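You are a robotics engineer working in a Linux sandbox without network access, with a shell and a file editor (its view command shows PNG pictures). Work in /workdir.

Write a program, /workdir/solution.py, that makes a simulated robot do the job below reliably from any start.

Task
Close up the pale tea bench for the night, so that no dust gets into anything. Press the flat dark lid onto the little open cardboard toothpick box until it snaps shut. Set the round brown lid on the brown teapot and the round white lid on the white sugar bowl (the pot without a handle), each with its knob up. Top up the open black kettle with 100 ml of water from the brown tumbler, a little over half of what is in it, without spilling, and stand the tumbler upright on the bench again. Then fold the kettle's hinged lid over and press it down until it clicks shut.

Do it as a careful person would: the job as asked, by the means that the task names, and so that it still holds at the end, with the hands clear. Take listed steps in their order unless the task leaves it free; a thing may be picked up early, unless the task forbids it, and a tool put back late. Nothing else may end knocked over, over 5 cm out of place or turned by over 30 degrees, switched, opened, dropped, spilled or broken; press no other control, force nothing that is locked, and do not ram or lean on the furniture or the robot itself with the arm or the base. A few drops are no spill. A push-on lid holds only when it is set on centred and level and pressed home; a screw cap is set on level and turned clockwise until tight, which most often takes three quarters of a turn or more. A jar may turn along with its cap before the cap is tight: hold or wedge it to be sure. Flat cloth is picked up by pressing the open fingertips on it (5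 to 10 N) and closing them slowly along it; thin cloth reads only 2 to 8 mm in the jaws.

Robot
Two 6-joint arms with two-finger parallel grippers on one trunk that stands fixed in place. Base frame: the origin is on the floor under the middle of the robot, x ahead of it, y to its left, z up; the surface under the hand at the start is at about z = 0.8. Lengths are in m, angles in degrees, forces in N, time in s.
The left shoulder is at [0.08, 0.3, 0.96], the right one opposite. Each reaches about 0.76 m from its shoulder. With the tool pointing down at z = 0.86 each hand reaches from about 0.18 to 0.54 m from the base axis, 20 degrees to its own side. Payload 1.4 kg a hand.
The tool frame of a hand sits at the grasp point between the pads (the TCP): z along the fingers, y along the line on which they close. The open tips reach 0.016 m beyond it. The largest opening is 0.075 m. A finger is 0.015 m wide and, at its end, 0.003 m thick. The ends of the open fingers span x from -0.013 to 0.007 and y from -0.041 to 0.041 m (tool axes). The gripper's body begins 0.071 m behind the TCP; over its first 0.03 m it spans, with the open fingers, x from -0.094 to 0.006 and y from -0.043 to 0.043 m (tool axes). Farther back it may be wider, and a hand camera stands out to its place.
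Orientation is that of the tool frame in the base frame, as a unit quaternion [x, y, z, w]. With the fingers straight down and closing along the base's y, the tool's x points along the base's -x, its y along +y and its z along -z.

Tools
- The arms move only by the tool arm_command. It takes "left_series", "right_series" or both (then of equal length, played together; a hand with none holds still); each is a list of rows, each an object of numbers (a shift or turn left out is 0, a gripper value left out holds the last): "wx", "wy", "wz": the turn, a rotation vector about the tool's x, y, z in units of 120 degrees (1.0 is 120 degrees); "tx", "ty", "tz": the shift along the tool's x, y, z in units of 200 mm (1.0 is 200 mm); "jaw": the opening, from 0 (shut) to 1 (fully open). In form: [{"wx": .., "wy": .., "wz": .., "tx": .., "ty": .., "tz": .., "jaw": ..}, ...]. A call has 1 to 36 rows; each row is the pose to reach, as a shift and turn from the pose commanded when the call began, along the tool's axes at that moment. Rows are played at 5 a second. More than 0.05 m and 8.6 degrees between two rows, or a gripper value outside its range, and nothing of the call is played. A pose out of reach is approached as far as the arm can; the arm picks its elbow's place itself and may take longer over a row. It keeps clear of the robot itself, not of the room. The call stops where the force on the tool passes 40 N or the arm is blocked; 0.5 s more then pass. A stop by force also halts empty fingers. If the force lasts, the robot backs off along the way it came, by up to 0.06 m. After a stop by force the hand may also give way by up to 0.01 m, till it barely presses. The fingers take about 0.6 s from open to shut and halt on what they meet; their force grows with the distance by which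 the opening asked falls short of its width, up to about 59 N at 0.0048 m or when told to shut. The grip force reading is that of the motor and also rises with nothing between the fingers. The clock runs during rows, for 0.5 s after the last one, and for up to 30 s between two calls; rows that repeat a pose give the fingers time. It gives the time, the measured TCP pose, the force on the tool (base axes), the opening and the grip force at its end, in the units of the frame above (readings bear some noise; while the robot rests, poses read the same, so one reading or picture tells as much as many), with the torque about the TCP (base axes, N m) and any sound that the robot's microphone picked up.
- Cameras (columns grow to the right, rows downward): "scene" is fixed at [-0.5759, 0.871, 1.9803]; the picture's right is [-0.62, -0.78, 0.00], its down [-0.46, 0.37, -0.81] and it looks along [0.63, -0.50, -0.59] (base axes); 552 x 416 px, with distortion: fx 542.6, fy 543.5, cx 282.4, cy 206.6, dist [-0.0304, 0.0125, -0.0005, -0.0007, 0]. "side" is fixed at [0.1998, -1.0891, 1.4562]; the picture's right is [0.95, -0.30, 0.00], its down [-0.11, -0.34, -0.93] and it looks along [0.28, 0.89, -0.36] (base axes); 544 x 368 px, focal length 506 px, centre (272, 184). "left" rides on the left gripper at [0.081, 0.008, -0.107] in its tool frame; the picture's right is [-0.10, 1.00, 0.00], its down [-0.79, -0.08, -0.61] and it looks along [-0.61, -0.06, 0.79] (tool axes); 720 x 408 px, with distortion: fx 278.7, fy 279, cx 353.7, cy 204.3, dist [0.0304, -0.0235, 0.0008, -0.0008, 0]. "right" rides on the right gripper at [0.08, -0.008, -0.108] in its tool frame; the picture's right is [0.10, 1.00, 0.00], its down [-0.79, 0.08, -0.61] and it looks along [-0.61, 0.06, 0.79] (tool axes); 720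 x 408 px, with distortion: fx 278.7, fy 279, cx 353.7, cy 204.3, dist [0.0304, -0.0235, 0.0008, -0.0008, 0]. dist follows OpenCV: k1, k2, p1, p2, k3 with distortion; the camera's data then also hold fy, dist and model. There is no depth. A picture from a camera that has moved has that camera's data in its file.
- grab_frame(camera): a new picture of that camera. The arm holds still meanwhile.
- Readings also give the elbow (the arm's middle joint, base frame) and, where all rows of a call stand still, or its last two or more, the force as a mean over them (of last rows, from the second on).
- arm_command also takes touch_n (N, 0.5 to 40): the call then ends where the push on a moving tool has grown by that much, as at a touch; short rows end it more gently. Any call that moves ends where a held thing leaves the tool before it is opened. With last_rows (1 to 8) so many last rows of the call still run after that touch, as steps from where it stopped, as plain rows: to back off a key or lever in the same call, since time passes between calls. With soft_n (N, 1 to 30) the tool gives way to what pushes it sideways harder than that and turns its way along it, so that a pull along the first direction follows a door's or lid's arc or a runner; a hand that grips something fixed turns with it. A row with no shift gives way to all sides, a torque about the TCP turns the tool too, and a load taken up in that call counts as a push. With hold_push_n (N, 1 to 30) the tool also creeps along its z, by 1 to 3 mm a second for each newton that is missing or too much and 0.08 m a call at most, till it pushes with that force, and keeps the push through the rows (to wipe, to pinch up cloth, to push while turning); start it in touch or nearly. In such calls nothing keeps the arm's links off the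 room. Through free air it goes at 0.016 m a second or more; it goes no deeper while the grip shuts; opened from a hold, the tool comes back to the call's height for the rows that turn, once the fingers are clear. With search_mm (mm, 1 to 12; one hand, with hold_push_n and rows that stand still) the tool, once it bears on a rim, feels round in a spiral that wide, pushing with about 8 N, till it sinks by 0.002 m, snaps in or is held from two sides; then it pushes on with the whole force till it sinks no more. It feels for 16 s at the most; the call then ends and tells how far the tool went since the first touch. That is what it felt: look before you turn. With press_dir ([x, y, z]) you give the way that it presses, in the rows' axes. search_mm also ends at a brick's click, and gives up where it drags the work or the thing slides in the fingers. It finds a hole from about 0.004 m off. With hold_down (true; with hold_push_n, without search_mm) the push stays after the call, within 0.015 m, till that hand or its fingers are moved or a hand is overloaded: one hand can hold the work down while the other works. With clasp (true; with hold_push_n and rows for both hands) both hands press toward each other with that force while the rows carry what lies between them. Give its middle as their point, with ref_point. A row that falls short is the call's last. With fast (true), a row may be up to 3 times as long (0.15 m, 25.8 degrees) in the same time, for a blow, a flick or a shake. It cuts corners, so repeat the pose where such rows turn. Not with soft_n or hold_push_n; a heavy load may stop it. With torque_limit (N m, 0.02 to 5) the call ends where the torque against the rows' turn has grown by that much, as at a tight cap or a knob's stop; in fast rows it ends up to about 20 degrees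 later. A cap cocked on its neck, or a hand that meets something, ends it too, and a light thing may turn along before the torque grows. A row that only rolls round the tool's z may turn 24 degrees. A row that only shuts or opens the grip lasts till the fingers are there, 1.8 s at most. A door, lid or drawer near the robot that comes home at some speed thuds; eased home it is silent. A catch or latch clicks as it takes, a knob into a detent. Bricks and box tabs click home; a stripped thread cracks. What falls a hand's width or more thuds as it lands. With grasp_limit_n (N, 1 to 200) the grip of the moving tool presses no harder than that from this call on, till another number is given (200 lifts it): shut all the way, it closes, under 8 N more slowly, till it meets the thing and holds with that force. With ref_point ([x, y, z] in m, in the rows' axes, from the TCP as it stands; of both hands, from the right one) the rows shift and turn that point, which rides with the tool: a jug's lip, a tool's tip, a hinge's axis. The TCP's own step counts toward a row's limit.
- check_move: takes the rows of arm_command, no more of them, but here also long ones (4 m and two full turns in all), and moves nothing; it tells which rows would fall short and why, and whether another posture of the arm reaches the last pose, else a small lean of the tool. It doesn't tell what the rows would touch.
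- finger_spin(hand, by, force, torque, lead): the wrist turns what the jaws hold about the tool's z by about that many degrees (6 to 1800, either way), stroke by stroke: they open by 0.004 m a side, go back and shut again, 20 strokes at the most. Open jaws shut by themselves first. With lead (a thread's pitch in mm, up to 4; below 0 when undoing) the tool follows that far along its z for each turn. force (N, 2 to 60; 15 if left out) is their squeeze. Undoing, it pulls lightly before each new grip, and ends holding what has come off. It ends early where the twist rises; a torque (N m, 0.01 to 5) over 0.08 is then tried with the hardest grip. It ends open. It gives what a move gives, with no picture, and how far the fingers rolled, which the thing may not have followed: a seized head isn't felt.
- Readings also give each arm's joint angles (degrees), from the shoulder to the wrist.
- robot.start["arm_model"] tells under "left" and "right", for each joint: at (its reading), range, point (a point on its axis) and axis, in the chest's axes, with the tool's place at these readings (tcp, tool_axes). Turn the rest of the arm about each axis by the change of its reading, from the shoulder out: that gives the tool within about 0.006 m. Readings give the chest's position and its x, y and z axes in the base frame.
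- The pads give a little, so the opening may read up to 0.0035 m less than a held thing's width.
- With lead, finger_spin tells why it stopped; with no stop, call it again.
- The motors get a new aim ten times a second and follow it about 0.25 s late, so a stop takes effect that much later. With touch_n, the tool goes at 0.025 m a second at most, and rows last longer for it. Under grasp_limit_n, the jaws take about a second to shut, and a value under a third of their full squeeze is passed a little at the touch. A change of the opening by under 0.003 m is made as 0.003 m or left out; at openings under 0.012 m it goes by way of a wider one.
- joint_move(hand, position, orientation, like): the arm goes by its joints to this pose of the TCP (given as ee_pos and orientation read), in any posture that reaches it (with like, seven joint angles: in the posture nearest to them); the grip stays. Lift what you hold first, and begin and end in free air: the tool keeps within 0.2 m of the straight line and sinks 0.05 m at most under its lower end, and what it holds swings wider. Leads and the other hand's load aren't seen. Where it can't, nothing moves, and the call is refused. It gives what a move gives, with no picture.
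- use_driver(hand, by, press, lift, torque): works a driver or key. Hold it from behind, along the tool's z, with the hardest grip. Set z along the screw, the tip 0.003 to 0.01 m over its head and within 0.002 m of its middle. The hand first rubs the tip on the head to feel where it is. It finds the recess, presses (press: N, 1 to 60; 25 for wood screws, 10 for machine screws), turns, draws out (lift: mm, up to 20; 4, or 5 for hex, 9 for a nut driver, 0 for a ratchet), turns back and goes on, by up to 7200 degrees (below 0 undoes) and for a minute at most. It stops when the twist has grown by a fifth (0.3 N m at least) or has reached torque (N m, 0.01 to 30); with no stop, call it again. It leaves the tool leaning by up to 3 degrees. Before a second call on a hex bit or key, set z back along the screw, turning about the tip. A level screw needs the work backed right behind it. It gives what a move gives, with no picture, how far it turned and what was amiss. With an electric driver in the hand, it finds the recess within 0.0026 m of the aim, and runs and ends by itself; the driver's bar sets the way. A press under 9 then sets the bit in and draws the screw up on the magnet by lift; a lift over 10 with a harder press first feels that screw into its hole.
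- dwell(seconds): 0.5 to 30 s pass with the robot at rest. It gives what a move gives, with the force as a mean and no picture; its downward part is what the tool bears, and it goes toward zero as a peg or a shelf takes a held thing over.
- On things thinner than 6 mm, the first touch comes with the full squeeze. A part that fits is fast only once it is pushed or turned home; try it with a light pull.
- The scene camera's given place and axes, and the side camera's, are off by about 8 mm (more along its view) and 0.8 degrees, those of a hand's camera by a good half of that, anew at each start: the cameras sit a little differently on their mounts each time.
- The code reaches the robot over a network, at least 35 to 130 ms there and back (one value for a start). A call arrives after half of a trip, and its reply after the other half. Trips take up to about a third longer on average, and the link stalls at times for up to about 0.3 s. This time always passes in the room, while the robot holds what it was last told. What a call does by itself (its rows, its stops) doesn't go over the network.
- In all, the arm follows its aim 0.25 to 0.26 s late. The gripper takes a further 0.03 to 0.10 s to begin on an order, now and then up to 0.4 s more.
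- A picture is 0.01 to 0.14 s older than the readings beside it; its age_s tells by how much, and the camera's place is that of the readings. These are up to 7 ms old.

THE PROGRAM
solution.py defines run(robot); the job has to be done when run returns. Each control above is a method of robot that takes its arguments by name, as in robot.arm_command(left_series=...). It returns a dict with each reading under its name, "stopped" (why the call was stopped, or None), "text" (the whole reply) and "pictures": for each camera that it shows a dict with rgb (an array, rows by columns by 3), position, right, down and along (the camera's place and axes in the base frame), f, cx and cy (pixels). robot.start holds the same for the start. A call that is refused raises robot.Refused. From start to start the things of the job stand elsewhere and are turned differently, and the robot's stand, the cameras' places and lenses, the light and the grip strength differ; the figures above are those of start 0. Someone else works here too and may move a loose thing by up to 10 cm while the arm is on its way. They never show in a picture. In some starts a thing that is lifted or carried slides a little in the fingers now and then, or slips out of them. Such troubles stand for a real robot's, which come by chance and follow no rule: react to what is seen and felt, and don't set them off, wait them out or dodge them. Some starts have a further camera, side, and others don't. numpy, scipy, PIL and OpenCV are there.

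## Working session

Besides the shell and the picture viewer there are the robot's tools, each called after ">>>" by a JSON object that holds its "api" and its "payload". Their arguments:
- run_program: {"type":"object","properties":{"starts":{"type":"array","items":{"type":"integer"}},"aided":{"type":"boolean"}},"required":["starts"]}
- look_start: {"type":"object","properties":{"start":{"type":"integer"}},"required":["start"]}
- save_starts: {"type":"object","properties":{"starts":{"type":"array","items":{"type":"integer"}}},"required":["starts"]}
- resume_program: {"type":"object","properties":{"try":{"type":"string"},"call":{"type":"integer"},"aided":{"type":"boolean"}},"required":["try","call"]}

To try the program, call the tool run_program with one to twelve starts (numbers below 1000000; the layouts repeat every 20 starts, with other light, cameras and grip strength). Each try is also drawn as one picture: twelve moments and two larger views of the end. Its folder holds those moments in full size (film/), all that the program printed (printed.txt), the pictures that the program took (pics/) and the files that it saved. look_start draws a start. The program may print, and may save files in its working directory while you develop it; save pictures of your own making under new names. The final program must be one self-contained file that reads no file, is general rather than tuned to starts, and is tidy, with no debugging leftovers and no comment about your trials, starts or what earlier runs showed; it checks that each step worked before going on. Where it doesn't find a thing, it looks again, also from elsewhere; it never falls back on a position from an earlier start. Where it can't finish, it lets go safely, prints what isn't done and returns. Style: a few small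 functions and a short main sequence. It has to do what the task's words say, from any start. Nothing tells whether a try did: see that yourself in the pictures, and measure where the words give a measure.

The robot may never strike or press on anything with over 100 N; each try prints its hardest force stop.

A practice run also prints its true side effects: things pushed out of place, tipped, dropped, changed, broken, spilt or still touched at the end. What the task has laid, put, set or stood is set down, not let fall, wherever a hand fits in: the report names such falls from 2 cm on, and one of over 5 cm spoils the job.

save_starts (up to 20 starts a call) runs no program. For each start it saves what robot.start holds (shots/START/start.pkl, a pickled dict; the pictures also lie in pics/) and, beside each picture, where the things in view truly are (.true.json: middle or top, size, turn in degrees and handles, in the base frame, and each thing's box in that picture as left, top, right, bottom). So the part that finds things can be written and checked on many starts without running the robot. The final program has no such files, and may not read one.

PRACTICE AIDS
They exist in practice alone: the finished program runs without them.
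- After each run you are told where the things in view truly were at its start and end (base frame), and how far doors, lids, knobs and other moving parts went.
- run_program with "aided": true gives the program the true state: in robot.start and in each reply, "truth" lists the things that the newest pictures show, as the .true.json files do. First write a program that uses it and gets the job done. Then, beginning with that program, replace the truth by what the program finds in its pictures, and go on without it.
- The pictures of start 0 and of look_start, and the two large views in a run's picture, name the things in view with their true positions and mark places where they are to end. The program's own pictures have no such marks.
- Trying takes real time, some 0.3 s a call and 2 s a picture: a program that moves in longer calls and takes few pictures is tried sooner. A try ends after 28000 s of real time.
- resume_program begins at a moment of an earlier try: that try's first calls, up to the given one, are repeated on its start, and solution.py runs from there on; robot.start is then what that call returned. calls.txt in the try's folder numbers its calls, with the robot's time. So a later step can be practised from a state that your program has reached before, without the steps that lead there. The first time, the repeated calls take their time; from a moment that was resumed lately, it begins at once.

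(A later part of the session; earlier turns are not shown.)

```bash
cd /workdir/src; cat c_scene.py d_arm.py
```

```text
# ---------------------------------------------------------------- what is known of the bench

class Thing:
    def __init__(self, scene, name, slot, shapes=SHAPES):
        self.scene, self.name, self.slot = scene, name, slot
        self.cue, self.rough, self.period, parts = shapes[name]
        self.detail = Thing(scene, name, slot, DETAILS) if shapes is SHAPES and name in DETAILS else None
        self.reshape(parts)
        self.stands = self.sure = False
        self.loose = True
        self.wanted = 0.86 if self.rough < 1 else 0.7  # the share of its outline that must show to find it,
        self.kept = 0.55 if name == "sugar lid" else 0.62  # and to keep it in sight

    @property
    def pose(self):
        x, y, yaw = self.scene.state[self.slot]
        return frame((x, y, BENCH), spin(Z * yaw))

    def reshape(self, parts):
        self.parts = parts
        self.walls = [np.unique(ConvexHull(part, qhull_options="QJ").equations.round(5), axis=0) for part in parts + CLUTTER.get(self.name, [])]

    def distance(self, points):
        points = place(inv(self.pose), points)
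        return np.min([(points @ walls[:, :3].T + walls[:, 3]).max(1) for walls in self.walls], 0)

    def solids(self):
        pose = self.pose
        return [place(pose, part) for part in self.parts]

    def fit(self, view, guess, prior, **options):
        return Fit(view, self.parts, self.cue, self.rough, guess, prior, **options)

    def placings(self, view, parts, spots, yaws, width, count):
        """The most promising (x, y, yaw) among these spots and turns."""
        spots = spots[view.read(view.free, view.project(spots + Z * parts[0][:, 2].mean())) > 0]
        cells = np.unique(np.round((spots - spots[:1]) / 0.08), axis=0, return_inverse=True)[1].ravel()
        ranked = []
        for cell in set(cells):
            group = spots[cells == cell]
            middle, tries = group.mean(0), []
            pixels = max(2, width * view.f / view.local(middle)[2])
            for yaw in yaws:
                points, normals = view.outline([place(frame(middle, spin(Z * yaw)), part) for part in parts], count)
                if len(points):
                    scores = view.contrast(view.project(points + (group - middle)[:, None]), normals, self.cue, pixels)
                    tries.append((scores.max(), *group[scores.argmax(), :2], yaw))
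            ranked += sorted(tries)[-1:]
        return [np.array(entry[1:]) for entry in sorted(ranked, reverse=True)[:5] if entry[0] > 0.1 * count]

    def guesses(self, view):
        """Likely (x, y, yaw) on the bench: first by the body, then by handle and spout."""
        pitch = np.ptp(self.parts[0][:, 1]) / 7
        spots = grid(np.arange(0.2, 0.8, pitch), np.arange(-0.5, 0.5, pitch), [BENCH])
        if self.period < 360:
            return self.placings(view, self.parts, spots, np.radians(np.arange(0, self.period or 1, 15)), pitch * 0.8, 24)
        rough = self.placings(view, self.parts[:2], spots, [0], pitch * 0.8, 24)
        steps = np.linspace(-pitch, pitch, 11)
        yaws = np.radians(np.arange(0, 360, 7.5))
        return [guess for x, y, _ in rough[:2]
                for guess in self.placings(view, self.parts, grid(x + steps, y + steps, [BENCH]), yaws, 0.004, 60)[:1]]


class Scene:
    """A Kalman filter over the errors of both arms' readings and the places of the things."""

    def __init__(self):
        self.state = np.zeros(30 + 3 * len(SHAPES))
        self.cov = np.diag(np.r_[np.tile(np.r_[np.radians([1, 1.5, 1.5, 3, 3, 3]) ** 2, [0.003 ** 2] * 3, np.diag(PLAY)], 2),
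                                 np.ones(3 * len(SHAPES))])
        self.things = {name: Thing(self, name, np.arange(3) + 30 + 3 * i) for i, name in enumerate(SHAPES)}
        self.arms, self.heard, self.lid_angle, self.water = [], "", OPEN, []

    def swing_lid(self, angle):
        kettle, self.lid_angle = self.things["kettle"], angle
        kettle.reshape(kettle.parts[:-1] + [place(hinge(angle), FLAP)])
        kettle.detail.reshape([place(hinge(angle), KNOB)])

    def standing(self, but=()):
        return [thing for thing in self.things.values() if thing.stands and thing not in but]

    def fade(self, slot, kept, variance):
        """Forgets part of what is known of these states."""
        self.cov[slot] *= kept
        self.cov[:, slot] *= kept
        self.cov[slot, slot] += (1 - kept ** 2) * variance

    def link(self, arm, thing, position):
        """How the pose of a thing, as the arm's camera sees it, depends on the state."""
        lever = np.eye(6)
        lever[:3, 3:] = np.cross(np.eye(3), position - arm.pose[:3, 3]).T
        matrix = np.zeros((6, len(self.state)))
        matrix[:, thing.slot] = np.eye(6)[:, [0, 1, 5]]
        matrix[:, arm.slot] = -lever @ arm.drift(arm.q)
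        return matrix

    def learn(self, link, fit):
        prior = link @ self.cov @ link.T + SEAT
        gain = self.cov @ link.T @ inv(prior)
        self.state += gain @ fit.step
        self.cov -= gain @ (prior - fit.cov) @ gain.T

    def aim(self, view, arm, *things):
        """Blinds the view to all but these things."""
        view.pose, names = arm.pose @ arm.mount, [thing.name for thing in things]
        hidden = [part for other in self.standing() if other.sure and other.name not in names for part in other.solids()]
        hidden += [place(other.pose, part) for other in self.arms if other is not arm
                   for part in fingers(other.width) + palm(other.width)]
        view.free = view.clear * (1 - view.paint(hidden, 3))

    def track(self, view, arm, thing):
        """Looks for a thing where it should be; doubts that place if it shows clearly and is empty."""
        self.aim(view, arm, thing)
        link = self.link(arm, thing, thing.pose[:3, 3])
        prior = link @ self.cov @ link.T + SEAT
        steps = np.linspace(-1, 1, 17) * max(0.012, 2.5 * np.sqrt(prior[0, 0] + prior[1, 1]))
        here = self.state[thing.slot]
        guesses = thing.placings(view, thing.parts, grid(here[0] + steps, here[1] + steps, [BENCH]), here[2:], 0.003, 40)
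        fit = max((thing.fit(view, thing.pose, prior, start=np.r_[guess[:2] - here[:2], 0, 0, 0, 0]) for guess in [here] + guesses[:1]),
                  key=lambda fit: fit.quality)
        if fit.good(thing.kept, 0.4):
            self.learn(link, fit)
            thing.sure = True
            return True
        thing.sure &= not (fit.shown > 0.7 and (fit.quality < thing.kept - 0.14 or fit.strain > 4))
        return False

    def search(self, view, arm, thing):
        """Looks for a thing all over the bench. The box and its lid look alike: a place goes to the one that fits it better."""
        twins = [other for other in self.things.values() if other is not thing and other.loose and other.period == thing.period == 180]
        self.aim(view, arm, thing, *twins)
        loose = np.array([0.03, 0.03, 0.3 if thing.period else 1e-3]) ** 2
        tries = []
        for guess in thing.guesses(view):
            pose = frame((*guess[:2], BENCH), spin(Z * guess[2]))
            link = self.link(arm, thing, pose[:3, 3])
            prior = link[:, arm.slot] @ self.cov[np.ix_(arm.slot, arm.slot)] @ link[:, arm.slot].T + SEAT
            prior[[0, 1, 5], [0, 1, 5]] += loose
            fits = (shape.fit(view, pose, prior, reaches=(10, 8, 6, 5, 4, 3, 3, 3)) for shape in [thing] + twins)
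            fit = next(fits)
            if fit.good(thing.wanted, 0.55 if thing.period == 360 else 0.7) and all(fit.quality > rival.quality + 0.04 for rival in fits):
                tries.append((fit.quality, guess, link, fit))
        if tries:
            _, self.state[thing.slot], link, fit = max(tries, key=lambda entry: entry[0])
            self.fade(thing.slot, 0, loose)
            self.learn(link, fit)
            thing.sure = thing.stands = True
            for twin in twins:
                if norm(gap(twin.pose, thing.pose)[:3]) < 0.03:
                    twin.sure = twin.stands = False
        return bool(tries)

    def look(self, arm, target=None):
        """Takes a picture, and learns from all that it shows. Tells whether the target was seen."""
        view, seen = arm.picture(), False
        for thing in self.standing([target]):
            self.track(view, arm, thing)
        if target:
            self.cov[target.slot, target.slot] += np.array([0.002, 0.002, 0.03 * bool(target.period)]) ** 2
            seen = any([self.track(view, arm, shape) for shape in (target.detail, target) if shape])
            target.sure |= seen
        for thing in self.things.values():
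            if thing.loose and (not thing.sure or thing is target and not seen):
                seen |= self.search(view, arm, thing) and thing is target
        return seen


# ---------------------------------------------------------------- the arms

class Arm:
    """One arm. Its poses are true ones: the readings, put right by what the scene has learnt."""

    def __init__(self, robot, scene, side):
        self.robot, self.scene, self.side = robot, scene, side
        self.slot = np.arange(15) + 15 * len(scene.arms)
        scene.arms.append(self)
        model, chest = robot.start["arm_model"][side], robot.start["chest position"]
        self.zero, self.limits = np.radians(model["at"])[JOINTS], np.radians(model["range"])[JOINTS]
        self.pivots, self.axes = np.array(model["point"])[JOINTS] + chest, np.array(model["axis"])[JOINTS]
        self.axes /= norm(self.axes, axis=1)[:, None]
        self.tool = frame(np.add(model["tcp"], chest), Rotation.from_matrix(np.array(model["tool_axes"]).T).as_matrix())
        self.zero_slopes = self.chain(self.zero)[1] * np.c_[[1, 1, 1, 0, 0, 0]]
        self.q, self.thing, self.held, self.bench_colour = self.zero, None, None, None
        self.shut, self.lash, self.sense = False, 0.0, np.zeros(6)
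        self.read(robot.start)
        self.command = self.reading
        self.mount = camera_mount(View(robot.start["pictures"][side]), self.reading, self.width)

    def chain(self, q):
        """The tool's pose as read at these joint angles, its Jacobian and the joints' places."""
        link, pivots, axes = np.eye(4), [], []
        for pivot, axis, angle in zip(self.pivots, self.axes, q - self.zero):
            pivots.append(link[:3, :3] @ pivot + link[:3, 3])
            axes.append(link[:3, :3] @ axis)
            swing = spin(axis * angle)
            link = link @ frame(pivot - swing @ pivot, swing)
        pose = link @ self.tool
        return pose, np.c_[np.cross(axes, pose[:3, 3] - pivots), axes].T, np.array(pivots)

    def drift(self, q):
        """How the tool's error follows from joint offsets, a fixed shift and the play at this posture."""
        return np.c_[self.chain(q)[1] - self.zero_slopes, np.eye(6)[:, :3], np.eye(6)]

    def true(self, q):
        return nudge(self.chain(q + self.lash * np.eye(6)[0])[0], self.drift(q) @ self.scene.state[self.slot])

    @property
    def pose(self):
        return self.true(self.q)

    @property
    def slack(self):
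        """How far the command lies above the tool."""
        return self.command[2, 3] - self.reading[2, 3]

    @property
    def load(self):
        return [place(self.held, part) for part in self.thing.parts] if self.thing else []

    def solve(self, goal, q=None, model=None):
        """Joint angles that bring the tool to the goal, or None."""
        q, weights = self.q if q is None else q, np.array([1, 1, 1, 0.3, 0.3, 0.3])
        for _ in range(30):
            miss = gap((model or self.true)(q), goal) * weights
            if norm(miss) < 3e-5:
                return q
            slopes = self.chain(q)[1] * weights[:, None]
            step = np.linalg.solve(slopes.T @ slopes + 1e-4 * np.eye(6), slopes.T @ miss)
            q = np.clip(q + step / max(1, np.abs(step).max() / 0.5), *(self.limits + [0.03, -0.03]).T)
        return None

    def heading(self, point):
        return np.degrees(np.arctan2(*(point[:2] - self.pivots[0, :2])[::-1]))

    def read(self, reply):
        value = lambda name: np.array(reply[f"{self.side}_{name}"], float)
        self.reading = frame(value("ee_pos"), Rotation.from_quat(value("orientation")).as_matrix())
        self.width, self.force = float(value("grip_width")), value("ft_force")
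        q = np.radians(value("joint angles"))[JOINTS]
        finer = self.solve(self.reading, q, lambda q: self.chain(q)[0])
        kept = np.exp(-norm(q - self.q) / 0.8)
        self.scene.state[self.slot[9:]] *= kept
        self.scene.fade(self.slot[9:], kept, np.diag(PLAY))
        q = q if finer is None else finer
        self.q, self.lash = q, np.clip(self.lash + self.q[0] - q[0], -LASH, LASH)
        return reply

    def send(self, moves, jaw=None, **options):
        """Sends rows, given as poses relative to the last command."""
        rows = []
        for move in moves:
            step = gap(np.eye(4), move) / np.repeat([0.2, np.radians(120)], 3)
            rows.append(dict(zip(("tx", "ty", "tz", "wx", "wy", "wz"), map(float, step))))
            if jaw is not None:
                rows[-1]["jaw"] = float(np.clip(jaw / JAW, 0, 1))
        try:
            reply = self.read(self.robot.arm_command(**{self.side + "_series": rows}, **options))
        except self.robot.Refused as refusal:
            raise Trouble(f"a move was refused: {refusal}")
        self.command = self.command @ moves[-1]
        self.scene.heard += "".join(line for line in reply["text"].splitlines() if line.startswith("heard"))
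        if reply["stopped"]:
            self.command, self.sense = self.reading, np.zeros(6)
            raise Trouble(f"the {self.side} arm was stopped: {reply['stopped']}")

    def play(self, path):
        """Goes through joint postures, counted from where the tool is read to be. A joint that turns
        back is driven on by as much as its friction holds it."""
        for first in range(0, len(path), 36):
            postures, before, moves = np.array([self.q, *path[first:first + 36]]), self.sense, []
            for q, step in zip(postures[1:], np.diff(postures, axis=0)):
                self.sense = np.clip(self.sense + step / (0.3 * FRICTION), -1, 1)
                moves.append(inv(self.reading) @ self.chain(q + FRICTION * (self.sense - before))[0])
            self.send(moves)

    def bear(self, force):
        """Tenses the joints so that the tool, if it can't move, exerts this much more force."""
        step = GIVE * (force @ self.chain(self.q)[1][:3])
        self.play([self.q + step * share for share in (0.3, 0.7, 1)])

    def relax(self):
        """Takes the command back to where the tool is, so that it presses on nothing."""
        step, self.sense = gap(np.eye(4), inv(self.command) @ self.reading), np.zeros(6)
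        self.send([nudge(np.eye(4), step * share) for share in (0.25, 0.5, 0.75, 1)])

    def timed(self, postures, pace):
        """Rows along a chain of postures that start and end gently; pace 1 is 0.15 m a second at most."""
        fine = np.vstack([np.linspace(a, b, 8, endpoint=False) for a, b in zip(postures, postures[1:])] + [postures[-1]])
        poses = [self.chain(q)[0] for q in fine]
        steps = [gap(a, b) for a, b in zip(poses, poses[1:])]
        way = np.cumsum([0] + [max(norm(s[:3]) / 0.03, norm(s[3:]) / 0.11, 1e-6) for s in steps])
        share = np.linspace(0, 1, int(1.5 * way[-1] / pace) + 2)[1:]
        return np.array([np.interp(share ** 2 * (3 - 2 * share) * way[-1], way, joint) for joint in fine.T]).T

    def follow(self, poses, pace=1.0, rest=0):
        postures = [self.q]
        for pose in poses:
            postures.append(self.solve(pose, postures[-1]))
            if postures[-1] is None:
                raise Trouble(f"a pose is out of the {self.side} arm's reach")
        self.play([*self.timed(postures, pace), *postures[-1:] * rest])

    def line(self, goal, pace=1.0, rest=0):
        start = self.pose
        step = gap(start, goal)
        shares = np.linspace(0, 1, int(norm(step * [1, 1, 1, 0.2, 0.2, 0.2]) / 0.015) + 2)[1:]
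        self.follow([nudge(start, step * share) for share in shares], pace, rest)

    def settle(self, goal, mm, height_mm=None, degrees=0.8, tries=10):
        """Works the soft joints onto the goal; tells whether they got there."""
        for left in range(tries, -1, -1):
            miss = gap(self.pose, goal)
            if norm(miss[:2]) < mm / 1000 and abs(miss[2]) < (height_mm or mm) / 1000 and norm(miss[3:]) < np.radians(degrees):
                return True
            if left:
                self.line(goal, rest=2)
        return False

    def set_jaws(self, width, **options):
        self.shut = width == 0
        self.send([np.eye(4)] * 4, width, **options)

    def balls(self, q, width):
        """Centres and radii of balls that fill the arm and its load, and which of them may come down to the bench."""
        pose, pivots = self.true(q), self.chain(q)[2]
        hand = np.vstack([hand_balls(width)] + [np.c_[part, np.zeros(len(part))][::len(part) // 60 + 1] for part in self.load])
        links = np.vstack([np.linspace(pivots[2], pivots[3], 5), (pivots[1] + pivots[2]) / 2])
        radii = np.r_[hand[:, 3], [0.045] * len(links)]
        return np.r_[place(pose, hand[:, :3]), links], radii, radii < 0.02

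    def clearance(self, postures, but=(), width=None, landing=False):
        """The least room that the arm and its load leave to the bench, the things and the other arm."""
        centres, radii, low = map(np.concatenate, zip(*[self.balls(q, width or self.width) for q in postures]))
        other = next(arm for arm in self.scene.arms if arm is not self)
        other_centres, other_radii, _ = other.balls(other.q, other.width)
        rooms = [thing.distance(centres) for thing in self.scene.standing(but)]
        rooms.append((norm(centres[:, None] - other_centres, axis=2) - other_radii).min(1))
        rooms.append(centres[:, 2] - BENCH + landing * low)
        return (np.min(rooms, 0) - radii).min()

    def go(self, goal, pace=1.0):
        """Goes to the goal by the shortest way that keeps clear of all that is known."""
        end = self.solve(goal)
        if end is None:
            raise Trouble(f"a pose is out of the {self.side} arm's reach")
        ways = [[self.q, end]]
        for up, back in ((0.04, 0), (0.08, 0.03), (0.04, 0.08), (0.12, 0.08), (0.08, 0.15), (0.16, 0.15), (0.1, 0.25)):
            stops = []
            for q in (self.q, (self.q + end) / 2, end):
                pose = self.true(q)
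                heading = turn(Z, self.heading(pose[:3, 3]))
                stops.append(self.solve(nudge(pose, np.r_[place(heading, (-back, 0, up)), 0, 0, 0]), q))
            ways += [[self.q, *via, end] for via in (stops[1:2], stops[::2]) if all(q is not None for q in via)]
        wanted = min(0.035, self.clearance([self.q, end]) - 0.002)
        rooms = []
        for way in ways:
            rooms.append(self.clearance(self.timed(way, 1.0)))
            if rooms[-1] >= wanted:
                break
        if max(rooms) < min(wanted, 0.008):
            raise Trouble(f"the {self.side} arm finds no clear way")
        self.play(self.timed(ways[int(np.argmax(rooms))], pace))

    def picture(self):
        """A view from the hand's camera, taken again if the arm was still creeping."""
        for _ in range(3):
            before, picture = self.reading, self.robot.grab_frame(camera=self.side)["pictures"][self.side]
            self.read(self.robot.dwell(seconds=0.5))
            if norm(gap(before, self.reading)[:3]) < 0.0007:
                break
        view = View(picture)
        view.pose = self.mount
        view.free = view.clear = view.free * (1 - view.paint(fingers(self.width) + palm(self.width), 4))
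        view.unladen = view.free
        view.free = view.clear = view.free * (1 - view.paint(self.load, 5))
        view.pose = self.pose @ self.mount
        if self.bench_colour is None:
            self.bench_colour = view.bench_colour()
        view.set_cues(self.bench_colour)
        return view

    def around(self, heading, radius, height, lean):
        """A pose at this heading and distance from the arm's foot."""
        return shift(*self.pivots[0, :2], height) @ turn(Z, heading) @ shift(radius) @ pointing(0, lean)

    @property
    def home(self):
        return self.around(0, 0.2, BENCH + 0.22, 15)

    def park(self):
        if norm(gap(self.pose, self.home)[:3]) > 0.03:
            self.go(self.home)
```

```bash
cd /workdir/src; cat e_job.py
```

```text
# ---------------------------------------------------------------- finding, picking up and setting down

VIEWPOINTS = [(40, 0.24, 0.24, 20), (25, 0.27, 0.32, 25), (22, 0.28, 0.26, 52), (5, 0.22, 0.22, 15), (55, 0.27, 0.2, 10),
              (-10, 0.25, 0.25, 15), (45, 0.3, 0.3, 45), (20, 0.28, 0.2, 0), (5, 0.32, 0.3, 45)]


def rise(pose, height):
    return shift(z=height) @ pose


def survey(scene, wanted, least=0):
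    """Looks over the bench with both hands, from ever new viewpoints, until the wanted things are found."""
    for count, (heading, radius, height, lean) in enumerate(VIEWPOINTS):
        if count >= least and all(thing.sure for thing in wanted):
            break
        for arm in scene.arms:
            with suppress(Trouble):
                arm.go(arm.around(-heading * np.sign(arm.pivots[0, 1]), radius, BENCH + height, lean))
                scene.look(arm)
                if heading > 30:
                    arm.park()
    for arm in scene.arms:
        arm.park()
    missing = [thing.name for thing in wanted if not thing.sure]
    if missing:
        raise Trouble("can't find the " + " or the ".join(missing))


def strain(arm, poses, but=(), width=None, least=0.002):
    """How awkward it is for the arm to go through these poses; infinite if it can't."""
    postures = [arm.solve(arm.around(arm.heading(poses[0][:3, 3]), 0.35, BENCH + 0.1, 20), arm.zero)]
    for pose in poses:
        postures.append(arm.solve(pose, postures[-1]))
        if postures[-1] is None:
            return np.inf
    postures = np.array(postures[1:])
    room = arm.clearance(postures, but, width, landing=True)
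    margin = np.degrees(np.minimum(postures - arm.limits[:, 0], arm.limits[:, 1] - postures).min(0))
    cramp = (np.maximum(0, 1 - margin / [20, 20, 52, 10, 30, 15]) ** 2) @ [6, 6, 30, 6, 6, 6]
    twist = norm((postures[0] - arm.limits.mean(1))[4:] * [1, 0.5]) ** 2
    return cramp + twist + 8 * max(0, 1 - room / 0.025) ** 2 if room > least else np.inf


def cheapest(plans):
    return min(plans, key=lambda plan: plan[0])


def best_plan(plans):
    cost, plan = cheapest(plans)
    if cost == np.inf:
        raise Trouble("no way is within reach and clear of the other things")
    return plan


def confirm(arm, thing, leeway=0.015):
    """Looks at a thing; tells whether it is still where it was thought to be."""
    before = thing.pose
    return arm.scene.look(arm, thing) and norm(gap(before, thing.pose) * [1, 1, 1, 0.05, 0.05, 0.05]) < leeway


def grasp(arm, thing, grip, width, squeeze, backs):
    """Closes the fingers at a pose in the thing's frame, and looks again from these distances on the way."""
    arm.set_jaws(min(JAW, width + 0.024))
    start = thing.pose @ grip @ shift(z=-backs[0])
    arm.go(start)
    for back, leeway in zip(backs, (0.015, 0.006)):
        arm.settle(thing.pose @ grip @ shift(z=-back), 3, tries=3)
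        if not confirm(arm, thing, leeway):
            arm.line(start)
            raise Trouble(f"the {thing.name} isn't where it was")
    close_on(arm, thing, grip, width, squeeze)


def close_on(arm, thing, grip, width, squeeze):
    arm.line(thing.pose @ grip, 0.5, rest=1)
    arm.settle(thing.pose @ grip, 1.2, 2)
    arm.set_jaws(0, grasp_limit_n=squeeze)
    if abs(arm.width - width) > 0.004:
        let_go(arm)
        raise Trouble(f"the fingers missed the {thing.name}")


def lift(arm, thing, weight):
    """Takes up what the fingers have closed on."""
    pose = arm.pose
    arm.thing, arm.held = thing, inv(pose) @ thing.pose
    thing.stands = thing.loose = False
    arm.bear(Z * weight)
    arm.line(rise(pose, 0.03), 0.5)


def backdrop(view, arm, pose):
    """Blinds the view to the floor and the things that lie behind the held one; returns how much of its outline is left."""
    view.pose = pose @ arm.mount
    behind = [part for thing in arm.scene.standing() for part in thing.solids()] + [place(arm.scene.things["kettle"].pose, DROP)]
    view.free = view.unladen * (1 - view.paint(behind, 3))
    view.pose = arm.mount
    outline = view.project(view.outline(arm.load)[0])
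    return view.read(view.free, outline).sum() / (1 + view.read(view.unladen, outline).sum())


def check_hold(arm):
    """Sees how the held thing sits in the fingers now; tells whether the picture has made that clear."""
    if arm.width < 0.006:
        raise Trouble(f"the {arm.thing.name} has slipped out")
    view, thing = arm.picture(), arm.thing
    bare = backdrop(view, arm, arm.pose)
    fit = Fit(view, arm.load, thing.cue, thing.rough, np.eye(4), spread(0.7, 0.7), reaches=(4, 3, 3))
    if fit.quality < 0.9 or fit.strain > 2.5 or bare < 0.5:
        if bare < 0.75:
            return False
        prior = np.diag(np.r_[np.array([4, 1, 4]) / 1000, np.radians([3, 8, 3])] ** 2)
        slid = max((Fit(view, arm.load, thing.cue, thing.rough, np.eye(4), prior, np.r_[x, 0, z, 0, pitch, 0], (10, 8, 6, 4, 3, 3))
                    for x, z, pitch in grid([0, -0.006, 0.006], [0, -0.006, 0.006], [0, -0.2, 0.2])), key=lambda fit: fit.quality)
        fit = slid if slid.quality > fit.quality + 0.1 or fit.strain > 2.5 else fit
    clear = fit.good(0.6, 0.2)
    if clear:
        arm.held = fit.pose @ arm.held
    return clear


def inspect(arm):
    """Holds the load up before bare bench to see how it sits."""
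    view = arm.picture()
    poses = [arm.around(heading, radius, BENCH + height, lean)
             for heading, radius, height, lean in grid(np.arange(-45, 46, 15), [0.22, 0.3], [0.07, 0.14, 0.2], [0, -15, 15])]
    poses.sort(key=lambda pose: norm(gap(arm.pose, pose)[:3]) - 3 * backdrop(view, arm, pose))
    for pose in islice((pose for pose in poses if strain(arm, [pose]) < 4), 0, 9, 3):
        arm.go(pose)
        if check_hold(arm):
            return
    raise Trouble(f"can't see how the {arm.thing.name} sits in the fingers")


def lower(arm, pose):
    """Sets the held thing gently down on a pose from above; returns how far above it has come to rest.
    It never steps back up, since the joints' friction throws the hand about at each reversal."""
    goal = pose @ inv(arm.held)
    above = lambda: arm.pose[2, 3] - goal[2, 3]
    for height in (0.036, 0.027, 0.02, 0.015):
        arm.line(rise(goal, min(height, above())), 0.6, rest=1)
    firm = min(arm.slack, 0) - 0.008
    for _ in range(10):
        aside = above() > 0.0035 and norm(gap(arm.pose, goal)[:2]) > 0.0015
        if above() < -0.003 or arm.slack < firm and not aside:
            break
        arm.line(rise(goal, above() - (0 if aside else 0.005)), 0.4)
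    return above()


def let_go(arm, back=0.06):
    arm.relax()
    arm.set_jaws(min(JAW, max(arm.width, 0.02) + 0.02))
    arm.thing = None
    arm.line(arm.pose @ shift(z=-back), 0.6)


def put_back(arm):
    """Stands the held thing where it came from, or on the nearest free spot."""
    thing = arm.thing
    spots = sorted(grid(*[np.linspace(-0.08, 0.08, 9)] * 2), key=norm)
    poses = (shift(*spot) @ thing.pose for spot in spots)
    fixed = [arm.scene.things["kettle"]]
    pose = next((pose for k, pose in enumerate(poses) if strain(arm, [pose @ inv(arm.held)], [] if k else fixed) < np.inf), thing.pose)
    arm.go(rise(pose @ inv(arm.held), 0.05), 0.6)
    check_hold(arm)
    lower(arm, pose)
    arm.scene.state[thing.slot[:2]] = pose[:2, 3]
    thing.stands = thing.loose = True
    let_go(arm, 0.08)
    arm.scene.look(arm, thing)


def press(arm, sound, newtons):
    """Presses straight down, harder and harder, until the sound is heard."""
    for _ in range(0, newtons, 3):
        if sound not in arm.scene.heard:
            arm.bear(-3 * Z)
    arm.relax()
    return sound in arm.scene.heard


# ---------------------------------------------------------------- the loose lids

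def lid_grips(lid):
    """Ways to hold a lid, as (penalty, the tool's pose in the lid's frame, width)."""
    if lid.period:
        return [((lean / 20) ** 2 + 20 * width,
                 shift(z=0.002 + 0.004 * np.sin(np.radians(lean))) @ pointing(yaw, lean) @ shift(-0.001, 0, -0.016), width)
                for yaw, width in ((0, 0.037), (90, 0.062)) for lean in (15, 28, 40)]
    knob = lid.parts[-1]
    widest = knob[knob[:, 0] == knob[:, 0].max()].mean(0)
    return [((lean / 30) ** 2, shift(z=widest[2]) @ pointing(0, lean) @ shift(z=-0.008), 2 * widest[0] - 0.001)
            for lean in (0, 15, 30, 40, 46, 51, 55)]


def hovering(tool, base):
    """The pose over the seating one from which the camera sees the base's mouth past the lid."""
    mouth = place(inv(tool) @ base.pose, Z * base.parts[-1][:, 2].max())
    aside = 0.025 + 0.008 * abs(tool[:3, 0] @ base.pose[:3, 0])
    return tool @ frame(mouth - ([aside, 0, 0.09] if base.period else [0.05, 0, 0.1]))


def seatings(arm, lid, base, height, grip, width, least=0.002):
    """The turns in which a lid so held can go on its base, as (cost, its pose in the base's frame)."""
    seats = [shift(z=height) @ turn(Z, angle) for angle in range(0, 360, lid.period or 15)]
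    tools = [base.pose @ seat @ grip for seat in seats]
    return [(strain(arm, [tool, hovering(tool, base)], [lid, base], width + 0.015, least), seat) for tool, seat in zip(tools, seats)]


def plan_lid(scene, lid, base, height):
    plans = []
    for arm in scene.arms:
        for penalty, grip, width in lid_grips(lid):
            grips = [turn(Z, angle) @ grip for angle in range(0, 360, lid.period or 15)]
            cost, grip = cheapest((strain(arm, [lid.pose @ grip, lid.pose @ grip @ shift(z=-0.06)], [lid],
                                          min(JAW, width + 0.024)), grip) for grip in grips)
            if cost < np.inf:
                cost += penalty + cheapest(seatings(arm, lid, base, height, grip, width))[0]
            plans.append((cost, (arm, grip, width)))
    return best_plan(plans)


def fetch_lid(scene, lid, base, height, squeeze):
    arm, grip, width = plan_lid(scene, lid, base, height)
    grasp(arm, lid, grip, width, squeeze, (0.06, 0.022))
    lift(arm, lid, 0.5)
    return arm


def bring_over(arm, base, height):
    """Carries the held lid to just over its base, wherever that is by now; returns the pose it is to have."""
    planned, checked = base.pose, False
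    for _ in range(6):
        least = 0.002 if norm(gap(planned, base.pose)[:3]) < 0.015 else 0.012
        seat = best_plan(seatings(arm, arm.thing, base, height, inv(arm.held), arm.width, least))
        goal, before = hovering(base.pose @ seat @ inv(arm.held), base), base.pose
        arm.go(goal)
        arm.settle(goal, 3, tries=3)
        if not confirm(arm, base):
            if norm(gap(before, base.pose)) < 0.01:
                base.sure = False
                survey(arm.scene, [base])
            checked = False
        elif check_hold(arm) or checked:
            return base.pose @ seat
        else:
            inspect(arm)
            checked = True
    raise Trouble(f"can't get a clear look at the {base.name}")


def cover(base, lid, height):
    base.reshape(base.parts + [part + Z * height for part in lid.parts])


def hooking(corner, depth, out, slant):
    """The lid's pose in its seat's frame, slanting down by so many mm along its length and width toward
    one corner, which lies so many mm below the box's rim and outside its two walls."""
    low = np.r_[corner * [0.031, 0.0185], 0]
    lean = spin(np.array([-corner[1] * slant[1] / 37, corner[0] * slant[0] / 62, 0]))
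    return frame(low + np.r_[corner * out, 7 - depth] / 1000, lean) @ frame(-low)


HOOK = [(-20, (26, 20), (7, 9)), (-12, (18, 15), (7, 9)), (-6, (12, 11), (7, 9)), (-1.5, (7, 7.5), (7, 9)), (2.5, (1.5, 4.5), (7, 9)),
        (4, (-3.5, 2), (7, 9)), (4, (-5.5, -2.5), (2, 6)), (5.5, (-7.5, -5), (0, 0))]


def hook_on(arm, box, seat):
    """Lays the held lid on the box with one corner first. The walls beside it catch the box and draw it into line."""
    way = lambda corner: [seat @ hooking(corner, *stop) @ inv(arm.held) for stop in HOOK]
    for tool in best_plan((strain(arm, way(corner)[1::2], [box]), way(corner)) for corner in grid([-1, 1], [-1, 1])):
        arm.line(tool, 0.3, rest=1)
    arm.scene.state[box.slot[:2]] = (arm.pose @ arm.held)[:2, 3]
    return (arm.pose @ arm.held)[2, 3] - seat[2, 3]


def shut_box(scene, lid, box):
    """A box that is wedged in its lid rises with it, so the lid is first lifted only a little and pressed again."""
    arm = fetch_lid(scene, lid, box, 0.013, 25)
    for _ in range(4):
        hook_on(arm, box, bring_over(arm, box, 0.013))
        laid = arm.pose
        for newtons in (24, 30, 36):
            if press(arm, "snap", newtons):
                let_go(arm)
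                return cover(box, lid, 0.013)
            arm.line(rise(laid, 0.008), 0.3)
            arm.line(laid, 0.3)
        arm.line(rise(laid, 0.02), 0.3)
    raise Trouble("the box's lid doesn't snap on")


def set_lid(scene, lid, pot):
    height = {"teapot": 0.087, "sugar bowl": 0.058}[pot.name]
    arm = fetch_lid(scene, lid, pot, height, 30)
    for _ in range(3):
        pose = bring_over(arm, pot, height)
        if abs(lower(arm, pose)) < 0.0035:
            let_go(arm)
            return cover(pot, lid, height)
        arm.line(rise(arm.pose, 0.03))
    raise Trouble(f"the lid doesn't sit on the {pot.name}")
```

```bash
cd /workdir/src; cat e_pour.py tap.py
```

```text
# ---------------------------------------------------------------- pouring

DOSE = 100
LIP = np.array([0, -0.033, 0.13])
TUMBLER_GRIP = shift(z=0.094) @ pointing(0, 70) @ shift(z=-0.007)


def bore(z):
    return 26 + 5.3 * z / 130


def content(level, angle=0.0):
    """The ml in the tumbler, tipped by angle, when the water crosses its axis at level (mm)."""
    z = np.arange(6.05, 130, 0.1)
    cut = np.clip((level - z) / (bore(z) * np.tan(np.radians(angle)) + 0.05), -1, 1)
    return (bore(z) ** 2 * (np.arccos(-cut) + cut * np.sqrt(1 - cut ** 2))).sum() / 1e4


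def angle_keeping(ml):
    """The tilt at which the tumbler holds this much, level with its lip."""
    angles = np.arange(89.0, 20, -1)
    return np.interp(ml, [content(130 - bore(130) * np.tan(np.radians(angle)), angle) for angle in angles], angles)


def pouring(kettle, heading, angle):
    """The tumbler's pose with its lip over the kettle. The lip lies to one side of the lower finger, and
    so far in that what creeps back along the wall still drips inside."""
    back = np.interp(angle, [42, 55, 65], [0.03, 0.006, 0])
    height = np.interp(angle, [42, 55, 65, 78], [0.285, 0.278, 0.264, 0.248])
    lip = kettle.pose @ shift(-0.003, -0.018, height) @ turn(Z, heading) @ shift(y=back)
    return lip @ turn(X, angle) @ frame(-LIP) @ turn(Z, -17)


def mouth_views(arm, tumbler):
    """Poses from which the hand's camera looks down into the tumbler, the steepest first."""
    mouth = place(tumbler.pose, Z * 0.13)
    facing, views = turn(Z, arm.heading(mouth)), []
    for yaw, lean, roll in grid([-30, -15, 0, 15, 30], np.arange(0, 61, 10), [0, -60, 60, -80, 80, -100, 100]):
        turned = facing @ pointing(yaw, lean) @ turn(Z, roll)
        for eye in grid([0, -0.015, -0.03, -0.045], [0, -0.015, 0.015, -0.03, 0.03], [0.11, 0.14]):
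            x, y, depth = -place(facing, eye) @ (turned @ arm.mount)[:3, :3]
            if abs(x) < 0.85 * depth and -0.42 * depth < y < (0.1 if abs(x) > 0.7 * depth else -0.3) * depth:
                pose = shift(*mouth + place(facing, eye) - place(turned, arm.mount[:3, 3])) @ turned
                views.append((max(0.2, norm(eye[:2]) / eye[2]) + eye[2] + 0.2 * max(0, -y / depth - 0.2), pose))
    return (pose for _, pose in sorted(views, key=lambda view: view[0]) if strain(arm, [pose]) < 3.5)


def water_level(view, pose):
    """The height in mm of the water's edge, from its size beside that of the tumbler's mouth; or None."""
    mouth = [lathe((33.3, 130))]
    points, normals = view.outline([place(pose, mouth[0])])
    steps = grid(*[np.linspace(-0.012, 0.012, 25)] * 2, [-0.006, 0, 0.006])
    best = steps[view.contrast(view.project(points + steps[:, None]), normals, "red", 2).argmax()]
    rim = Fit(view, mouth, "red", 0.3, shift(*best) @ pose, spread(5, 0.01), swell=0.01)
    view.free = view.free * view.paint([place(rim.pose, lathe((30.5, 130)))], 0)
    levels = np.arange(10.0, 120)
    rings = [view.outline([place(rim.pose, lathe((bore(level), level)))]) for level in levels]
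    level = levels[np.argmax([view.contrast(view.project(points), normals, "water", 2) for points, normals in rings])]
    for _ in range(4):
        edge = Fit(view, [lathe((bore(level), level))], "water", 0.5, rim.pose, np.diag([1e-6, 1e-6, 1e-4, 1e-9, 1e-9, 1e-9]),
                   reaches=(4, 3), swell=0.01)
        level += edge.step[2] * 800
    return level if rim.good(0.7, 0.4) and edge.good(0.6, 0.4) else None


def measure_water(arm, tumbler):
    """The ml in the standing tumbler."""
    arm.set_jaws(JAW)
    for pose in islice(mouth_views(arm, tumbler), 0, 9, 4):
        arm.go(pose)
        level = water_level(arm.picture(), tumbler.pose)
        if level:
            return content(level)
    tumbler.sure = False
    raise Trouble("can't see the water in the tumbler")


def plan_pour(scene, tumbler, kettle):
    plans = []
    for arm in scene.arms:
        grips = [turn(Z, arm.heading(tumbler.pose[:3, 3]) + aside) for aside in (0, -15, 15, -30, 30)]
        tools = [frame(tumbler.pose[:3, 3]) @ facing @ TUMBLER_GRIP for facing in grips]
        cost, tool = cheapest((strain(arm, [tool, tool @ shift(z=-0.09), rise(tool, 0.22)], [tumbler]), tool) for tool in tools)
        for heading in range(35, 71, 5):
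            poses = [pouring(kettle, heading, angle) @ TUMBLER_GRIP for angle in (42, 55, 70, 80)]
            plans.append((cost + strain(arm, poses, [tumbler]) + abs(heading - 50) / 20, (arm, tool, heading)))
    return best_plan(plans)


def pour(arm, kettle, heading, angle):
    """Tips the held tumbler over the kettle, ever more slowly up to the angle, and brings it back upright."""
    tipped = lambda angle: pouring(kettle, heading, angle) @ inv(arm.held)
    high = rise(arm.pose, 0.19)
    arm.line(high, 0.6)
    arm.line(tipped(42), 0.5)
    try:
        arm.settle(tipped(42), 4, degrees=1, tries=3)
        for short in (26, 20, 13, 9, 6, 3.5, 2, 1, 0.4, 0, 0, 0, 0):
            if short in (26, 9, 2):
                check_hold(arm)
            arm.line(tipped(max(42, angle - short)), 0.3)
    finally:
        if arm.width > 0.006:
            arm.follow([tipped(55), tipped(42)], 0.5)
            arm.line(high, 0.5)


def top_up(scene, tumbler, kettle):
    """Pours until the level has fallen by the dose. Some water lags behind the tilt; each pour tells how much."""
    lag = 8
    for _ in range(4):
        arm = plan_pour(scene, tumbler, kettle)[0]
        scene.water.append(measure_water(arm, tumbler))
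        wanted, left = scene.water[0] - DOSE, scene.water[-1]
        if left < wanted + 9:
            return print(f"Poured {scene.water[0] - left:.0f} ml into the kettle.")
        if len(scene.water) > 1:
            lag = np.clip(lag + left - wanted - 3, 0, 25)
        arm, tool, heading = plan_pour(scene, tumbler, kettle)
        scene.state[tumbler.slot[2]] = np.arctan2(tool[1, 2], tool[0, 2])
        grasp(arm, tumbler, TUMBLER_GRIP, 0.065, 50, (0.09, 0.055))
        lift(arm, tumbler, 3.7 + left / 100)
        scene.look(arm, kettle)
        if not kettle.sure:
            raise Trouble("the kettle isn't where it was")
        pour(arm, kettle, heading, angle_keeping(wanted - lag))
        put_back(arm)
    raise Trouble("too little water comes out")


# ---------------------------------------------------------------- the kettle's lid

def plan_fold(scene, kettle):
    plans = []
    for arm in scene.arms:
        for yaw, lean in grid([60, 75, 90, 105], [70, 80, 88, 95]):
            grip = shift(-0.0746, 0, 0.022) @ pointing(yaw, lean) @ shift(-0.001, 0, -0.007)
            tools = [kettle.pose @ hinge(angle) @ grip for angle in np.linspace(scene.lid_angle, 0, 4)]
            cost = strain(arm, tools + [tools[0] @ shift(z=-0.07)], [kettle], 0.045)
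            plans.append((cost + abs(yaw - 90) / 30 + (lean / 60) ** 2, (arm, grip)))
    return best_plan(plans)


def lid_seen(arm, kettle):
    return arm.scene.track(arm.picture(), arm, kettle.detail)


def shut_kettle(scene, kettle):
    """Folds the lid over by its knob and presses it down. If the knob isn't there, the lid may have fallen to."""
    arm, grip = plan_fold(scene, kettle)
    start = kettle.pose @ hinge(scene.lid_angle) @ grip @ shift(z=-0.07)
    arm.set_jaws(0.048)
    arm.go(start)
    arm.settle(start, 3, tries=3)
    lid_seen(arm, kettle)
    try:
        close_on(arm, kettle, hinge(scene.lid_angle) @ grip, 0.021, 20)
    except Trouble:
        scene.swing_lid(OPEN - scene.lid_angle)
        raise
    arm.follow([kettle.pose @ hinge(angle) @ grip for angle in np.linspace(scene.lid_angle, 0, 12)], 0.35)
    scene.swing_lid(0)
    clicked = press(arm, "click", 24)
    let_go(arm, 0.07)
    if not (clicked and lid_seen(arm, kettle)):
        raise Trouble("the kettle's lid isn't shut")


# ---------------------------------------------------------------- the job

STEPS = [("shut the toothpick box", shut_box, "box lid", "box"),
         ("set the lid on the teapot", set_lid, "teapot lid", "teapot"),
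         ("set the lid on the sugar bowl", set_lid, "sugar lid", "sugar bowl"),
         ("top up the kettle", top_up, "tumbler", "kettle"),
         ("shut the kettle", shut_kettle, "kettle")]


def withdraw(arm):
    """Empties the hand and takes it out of the way; what has fallen out of it is to be looked for again."""
    if arm.thing:
        arm.set_jaws(0)
        if arm.width < 0.006:
            arm.thing.sure, arm.thing.loose, arm.thing = False, True, None
            arm.set_jaws(0.04)
        else:
            with suppress(Trouble):
                arm.line(rise(arm.pose, 0.03), 0.5)
            put_back(arm)
    elif arm.shut:
        let_go(arm)
    arm.park()


def clear_hands(scene):
    for arm in scene.arms:
        withdraw(arm)


def persist(scene, step, *names):
    """Tries a step until it has worked; tells whether it has."""
    things, scene.heard = [scene.things[name] for name in names], ""
    for _ in range(4):
        try:
            clear_hands(scene)
            survey(scene, things)
            step(scene, *things)
            return True
        except Trouble as trouble:
            print("Trouble:", trouble)
    return False


def run(robot):
    scene = Scene()
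    for arm in [Arm(robot, scene, side) for side in ("left", "right")]:
        with suppress(Trouble):
            arm.line(shift(-0.02, 0, 0.04) @ arm.pose)
            arm.line(arm.home)
    with suppress(Trouble):
        survey(scene, scene.things.values(), least=3)
    undone = [title for title, *step in STEPS if not persist(scene, *step)]
    persist(scene, clear_hands)
    print("Not done: " + "; ".join(undone) if undone else "The tea bench is closed up.")


# ---- DEV
import pickle, time, functools
LOG=[]; TRUTH={}; NOTE=[]
np.set_printoptions(precision=1,suppress=True,linewidth=160)
class Tap:
    def __init__(s,robot):
        s.r=robot; s.start=robot.start; s.Refused=robot.Refused; s.n=0; s.t=0; LOG.append(('start',{},robot.start))
    def __getattr__(s,name):
        f=getattr(s.r,name)
        def call(**kw):
            r=f(**kw); s.n+=1; s.t=r.get('time_s',s.t); q=dict(r)
            for t in r.get('truth',[]) or []: TRUTH[t['name']]=t
            if q.get('pictures'): q['pictures']={c:{**p,'rgb':cv2.imencode('.png',p['rgb'])[1]} for c,p in q['pictures'].items()}
            LOG.append((name,kw,q)); return r
        return call
def mm(a,b): return gap(a,b)*np.r_[[1000]*3,[57.3]*3]
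def note(*a): NOTE.append('%d t%.0f p%d '%(ROBOT.n,ROBOT.t,sum(e[0]=='grab_frame' for e in LOG))+' '.join(str(x) for x in a))
def spy(name,show):
    f=globals()[name]
    def g(*a,**k):
        h=getattr(a[0],'held',None)
        try: r=f(*a,**k)
        except Trouble as e: note(name,'TROUBLE',e); raise
        note(name,*show(a,r,h)); return r
    globals()[name]=g
spy('confirm',lambda a,r,h:(a[1].name,r,a[1].pose[:2,3]*1000))
spy('lid_seen',lambda a,r,h:(r,))
spy('close_on',lambda a,r,h:(a[0].side,a[1].name,'w%.1f'%(a[0].width*1000),'lean%.0f'%(180-tilt(a[0].pose)),mm(a[1].pose@a[2],a[0].pose)))
spy('check_hold',lambda a,r,h:(r,mm(h,a[0].held),))
spy('inspect',lambda a,r,h:())
spy('lower',lambda a,r,h:('%.1f'%(r*1000),mm(a[1],a[0].pose@a[0].held),a[0].force))
spy('hook_on',lambda a,r,h:('%.1f'%(r*1000),a[0].force))
spy('press',lambda a,r,h:(r,a[0].scene.heard))
spy('let_go',lambda a,r,h:())
spy('survey',lambda a,r,h:())
spy('measure_water',lambda a,r,h:('%.1f'%r,))
spy('pour',lambda a,r,h:(a[2],'%.1f'%a[3]))
_pic=Arm.picture
def _picture(arm):
    v=_pic(arm); sc=arm.scene
    LOG.append(('mark',{},dict(side=arm.side,state=sc.state.copy(),cov=sc.cov.astype('f4'),q=[a.q for a in sc.arms],w=[a.width for a in sc.arms],lash=[a.lash for a in sc.arms],thing=arm.thing and arm.thing.name,held=arm.held,lid=sc.lid_angle,
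        flags={n:(t.stands,t.sure,t.loose,len(t.parts)) for n,t in sc.things.items()})))
    return v
Arm.picture=_picture
_run=run
def run(robot):
    global ROBOT
    ROBOT=Tap(robot)
    try: _run(ROBOT)
    finally: pickle.dump(LOG,open('log.pkl','wb')); open('notes.txt','w').write('\n'.join(NOTE)+'\n')
```

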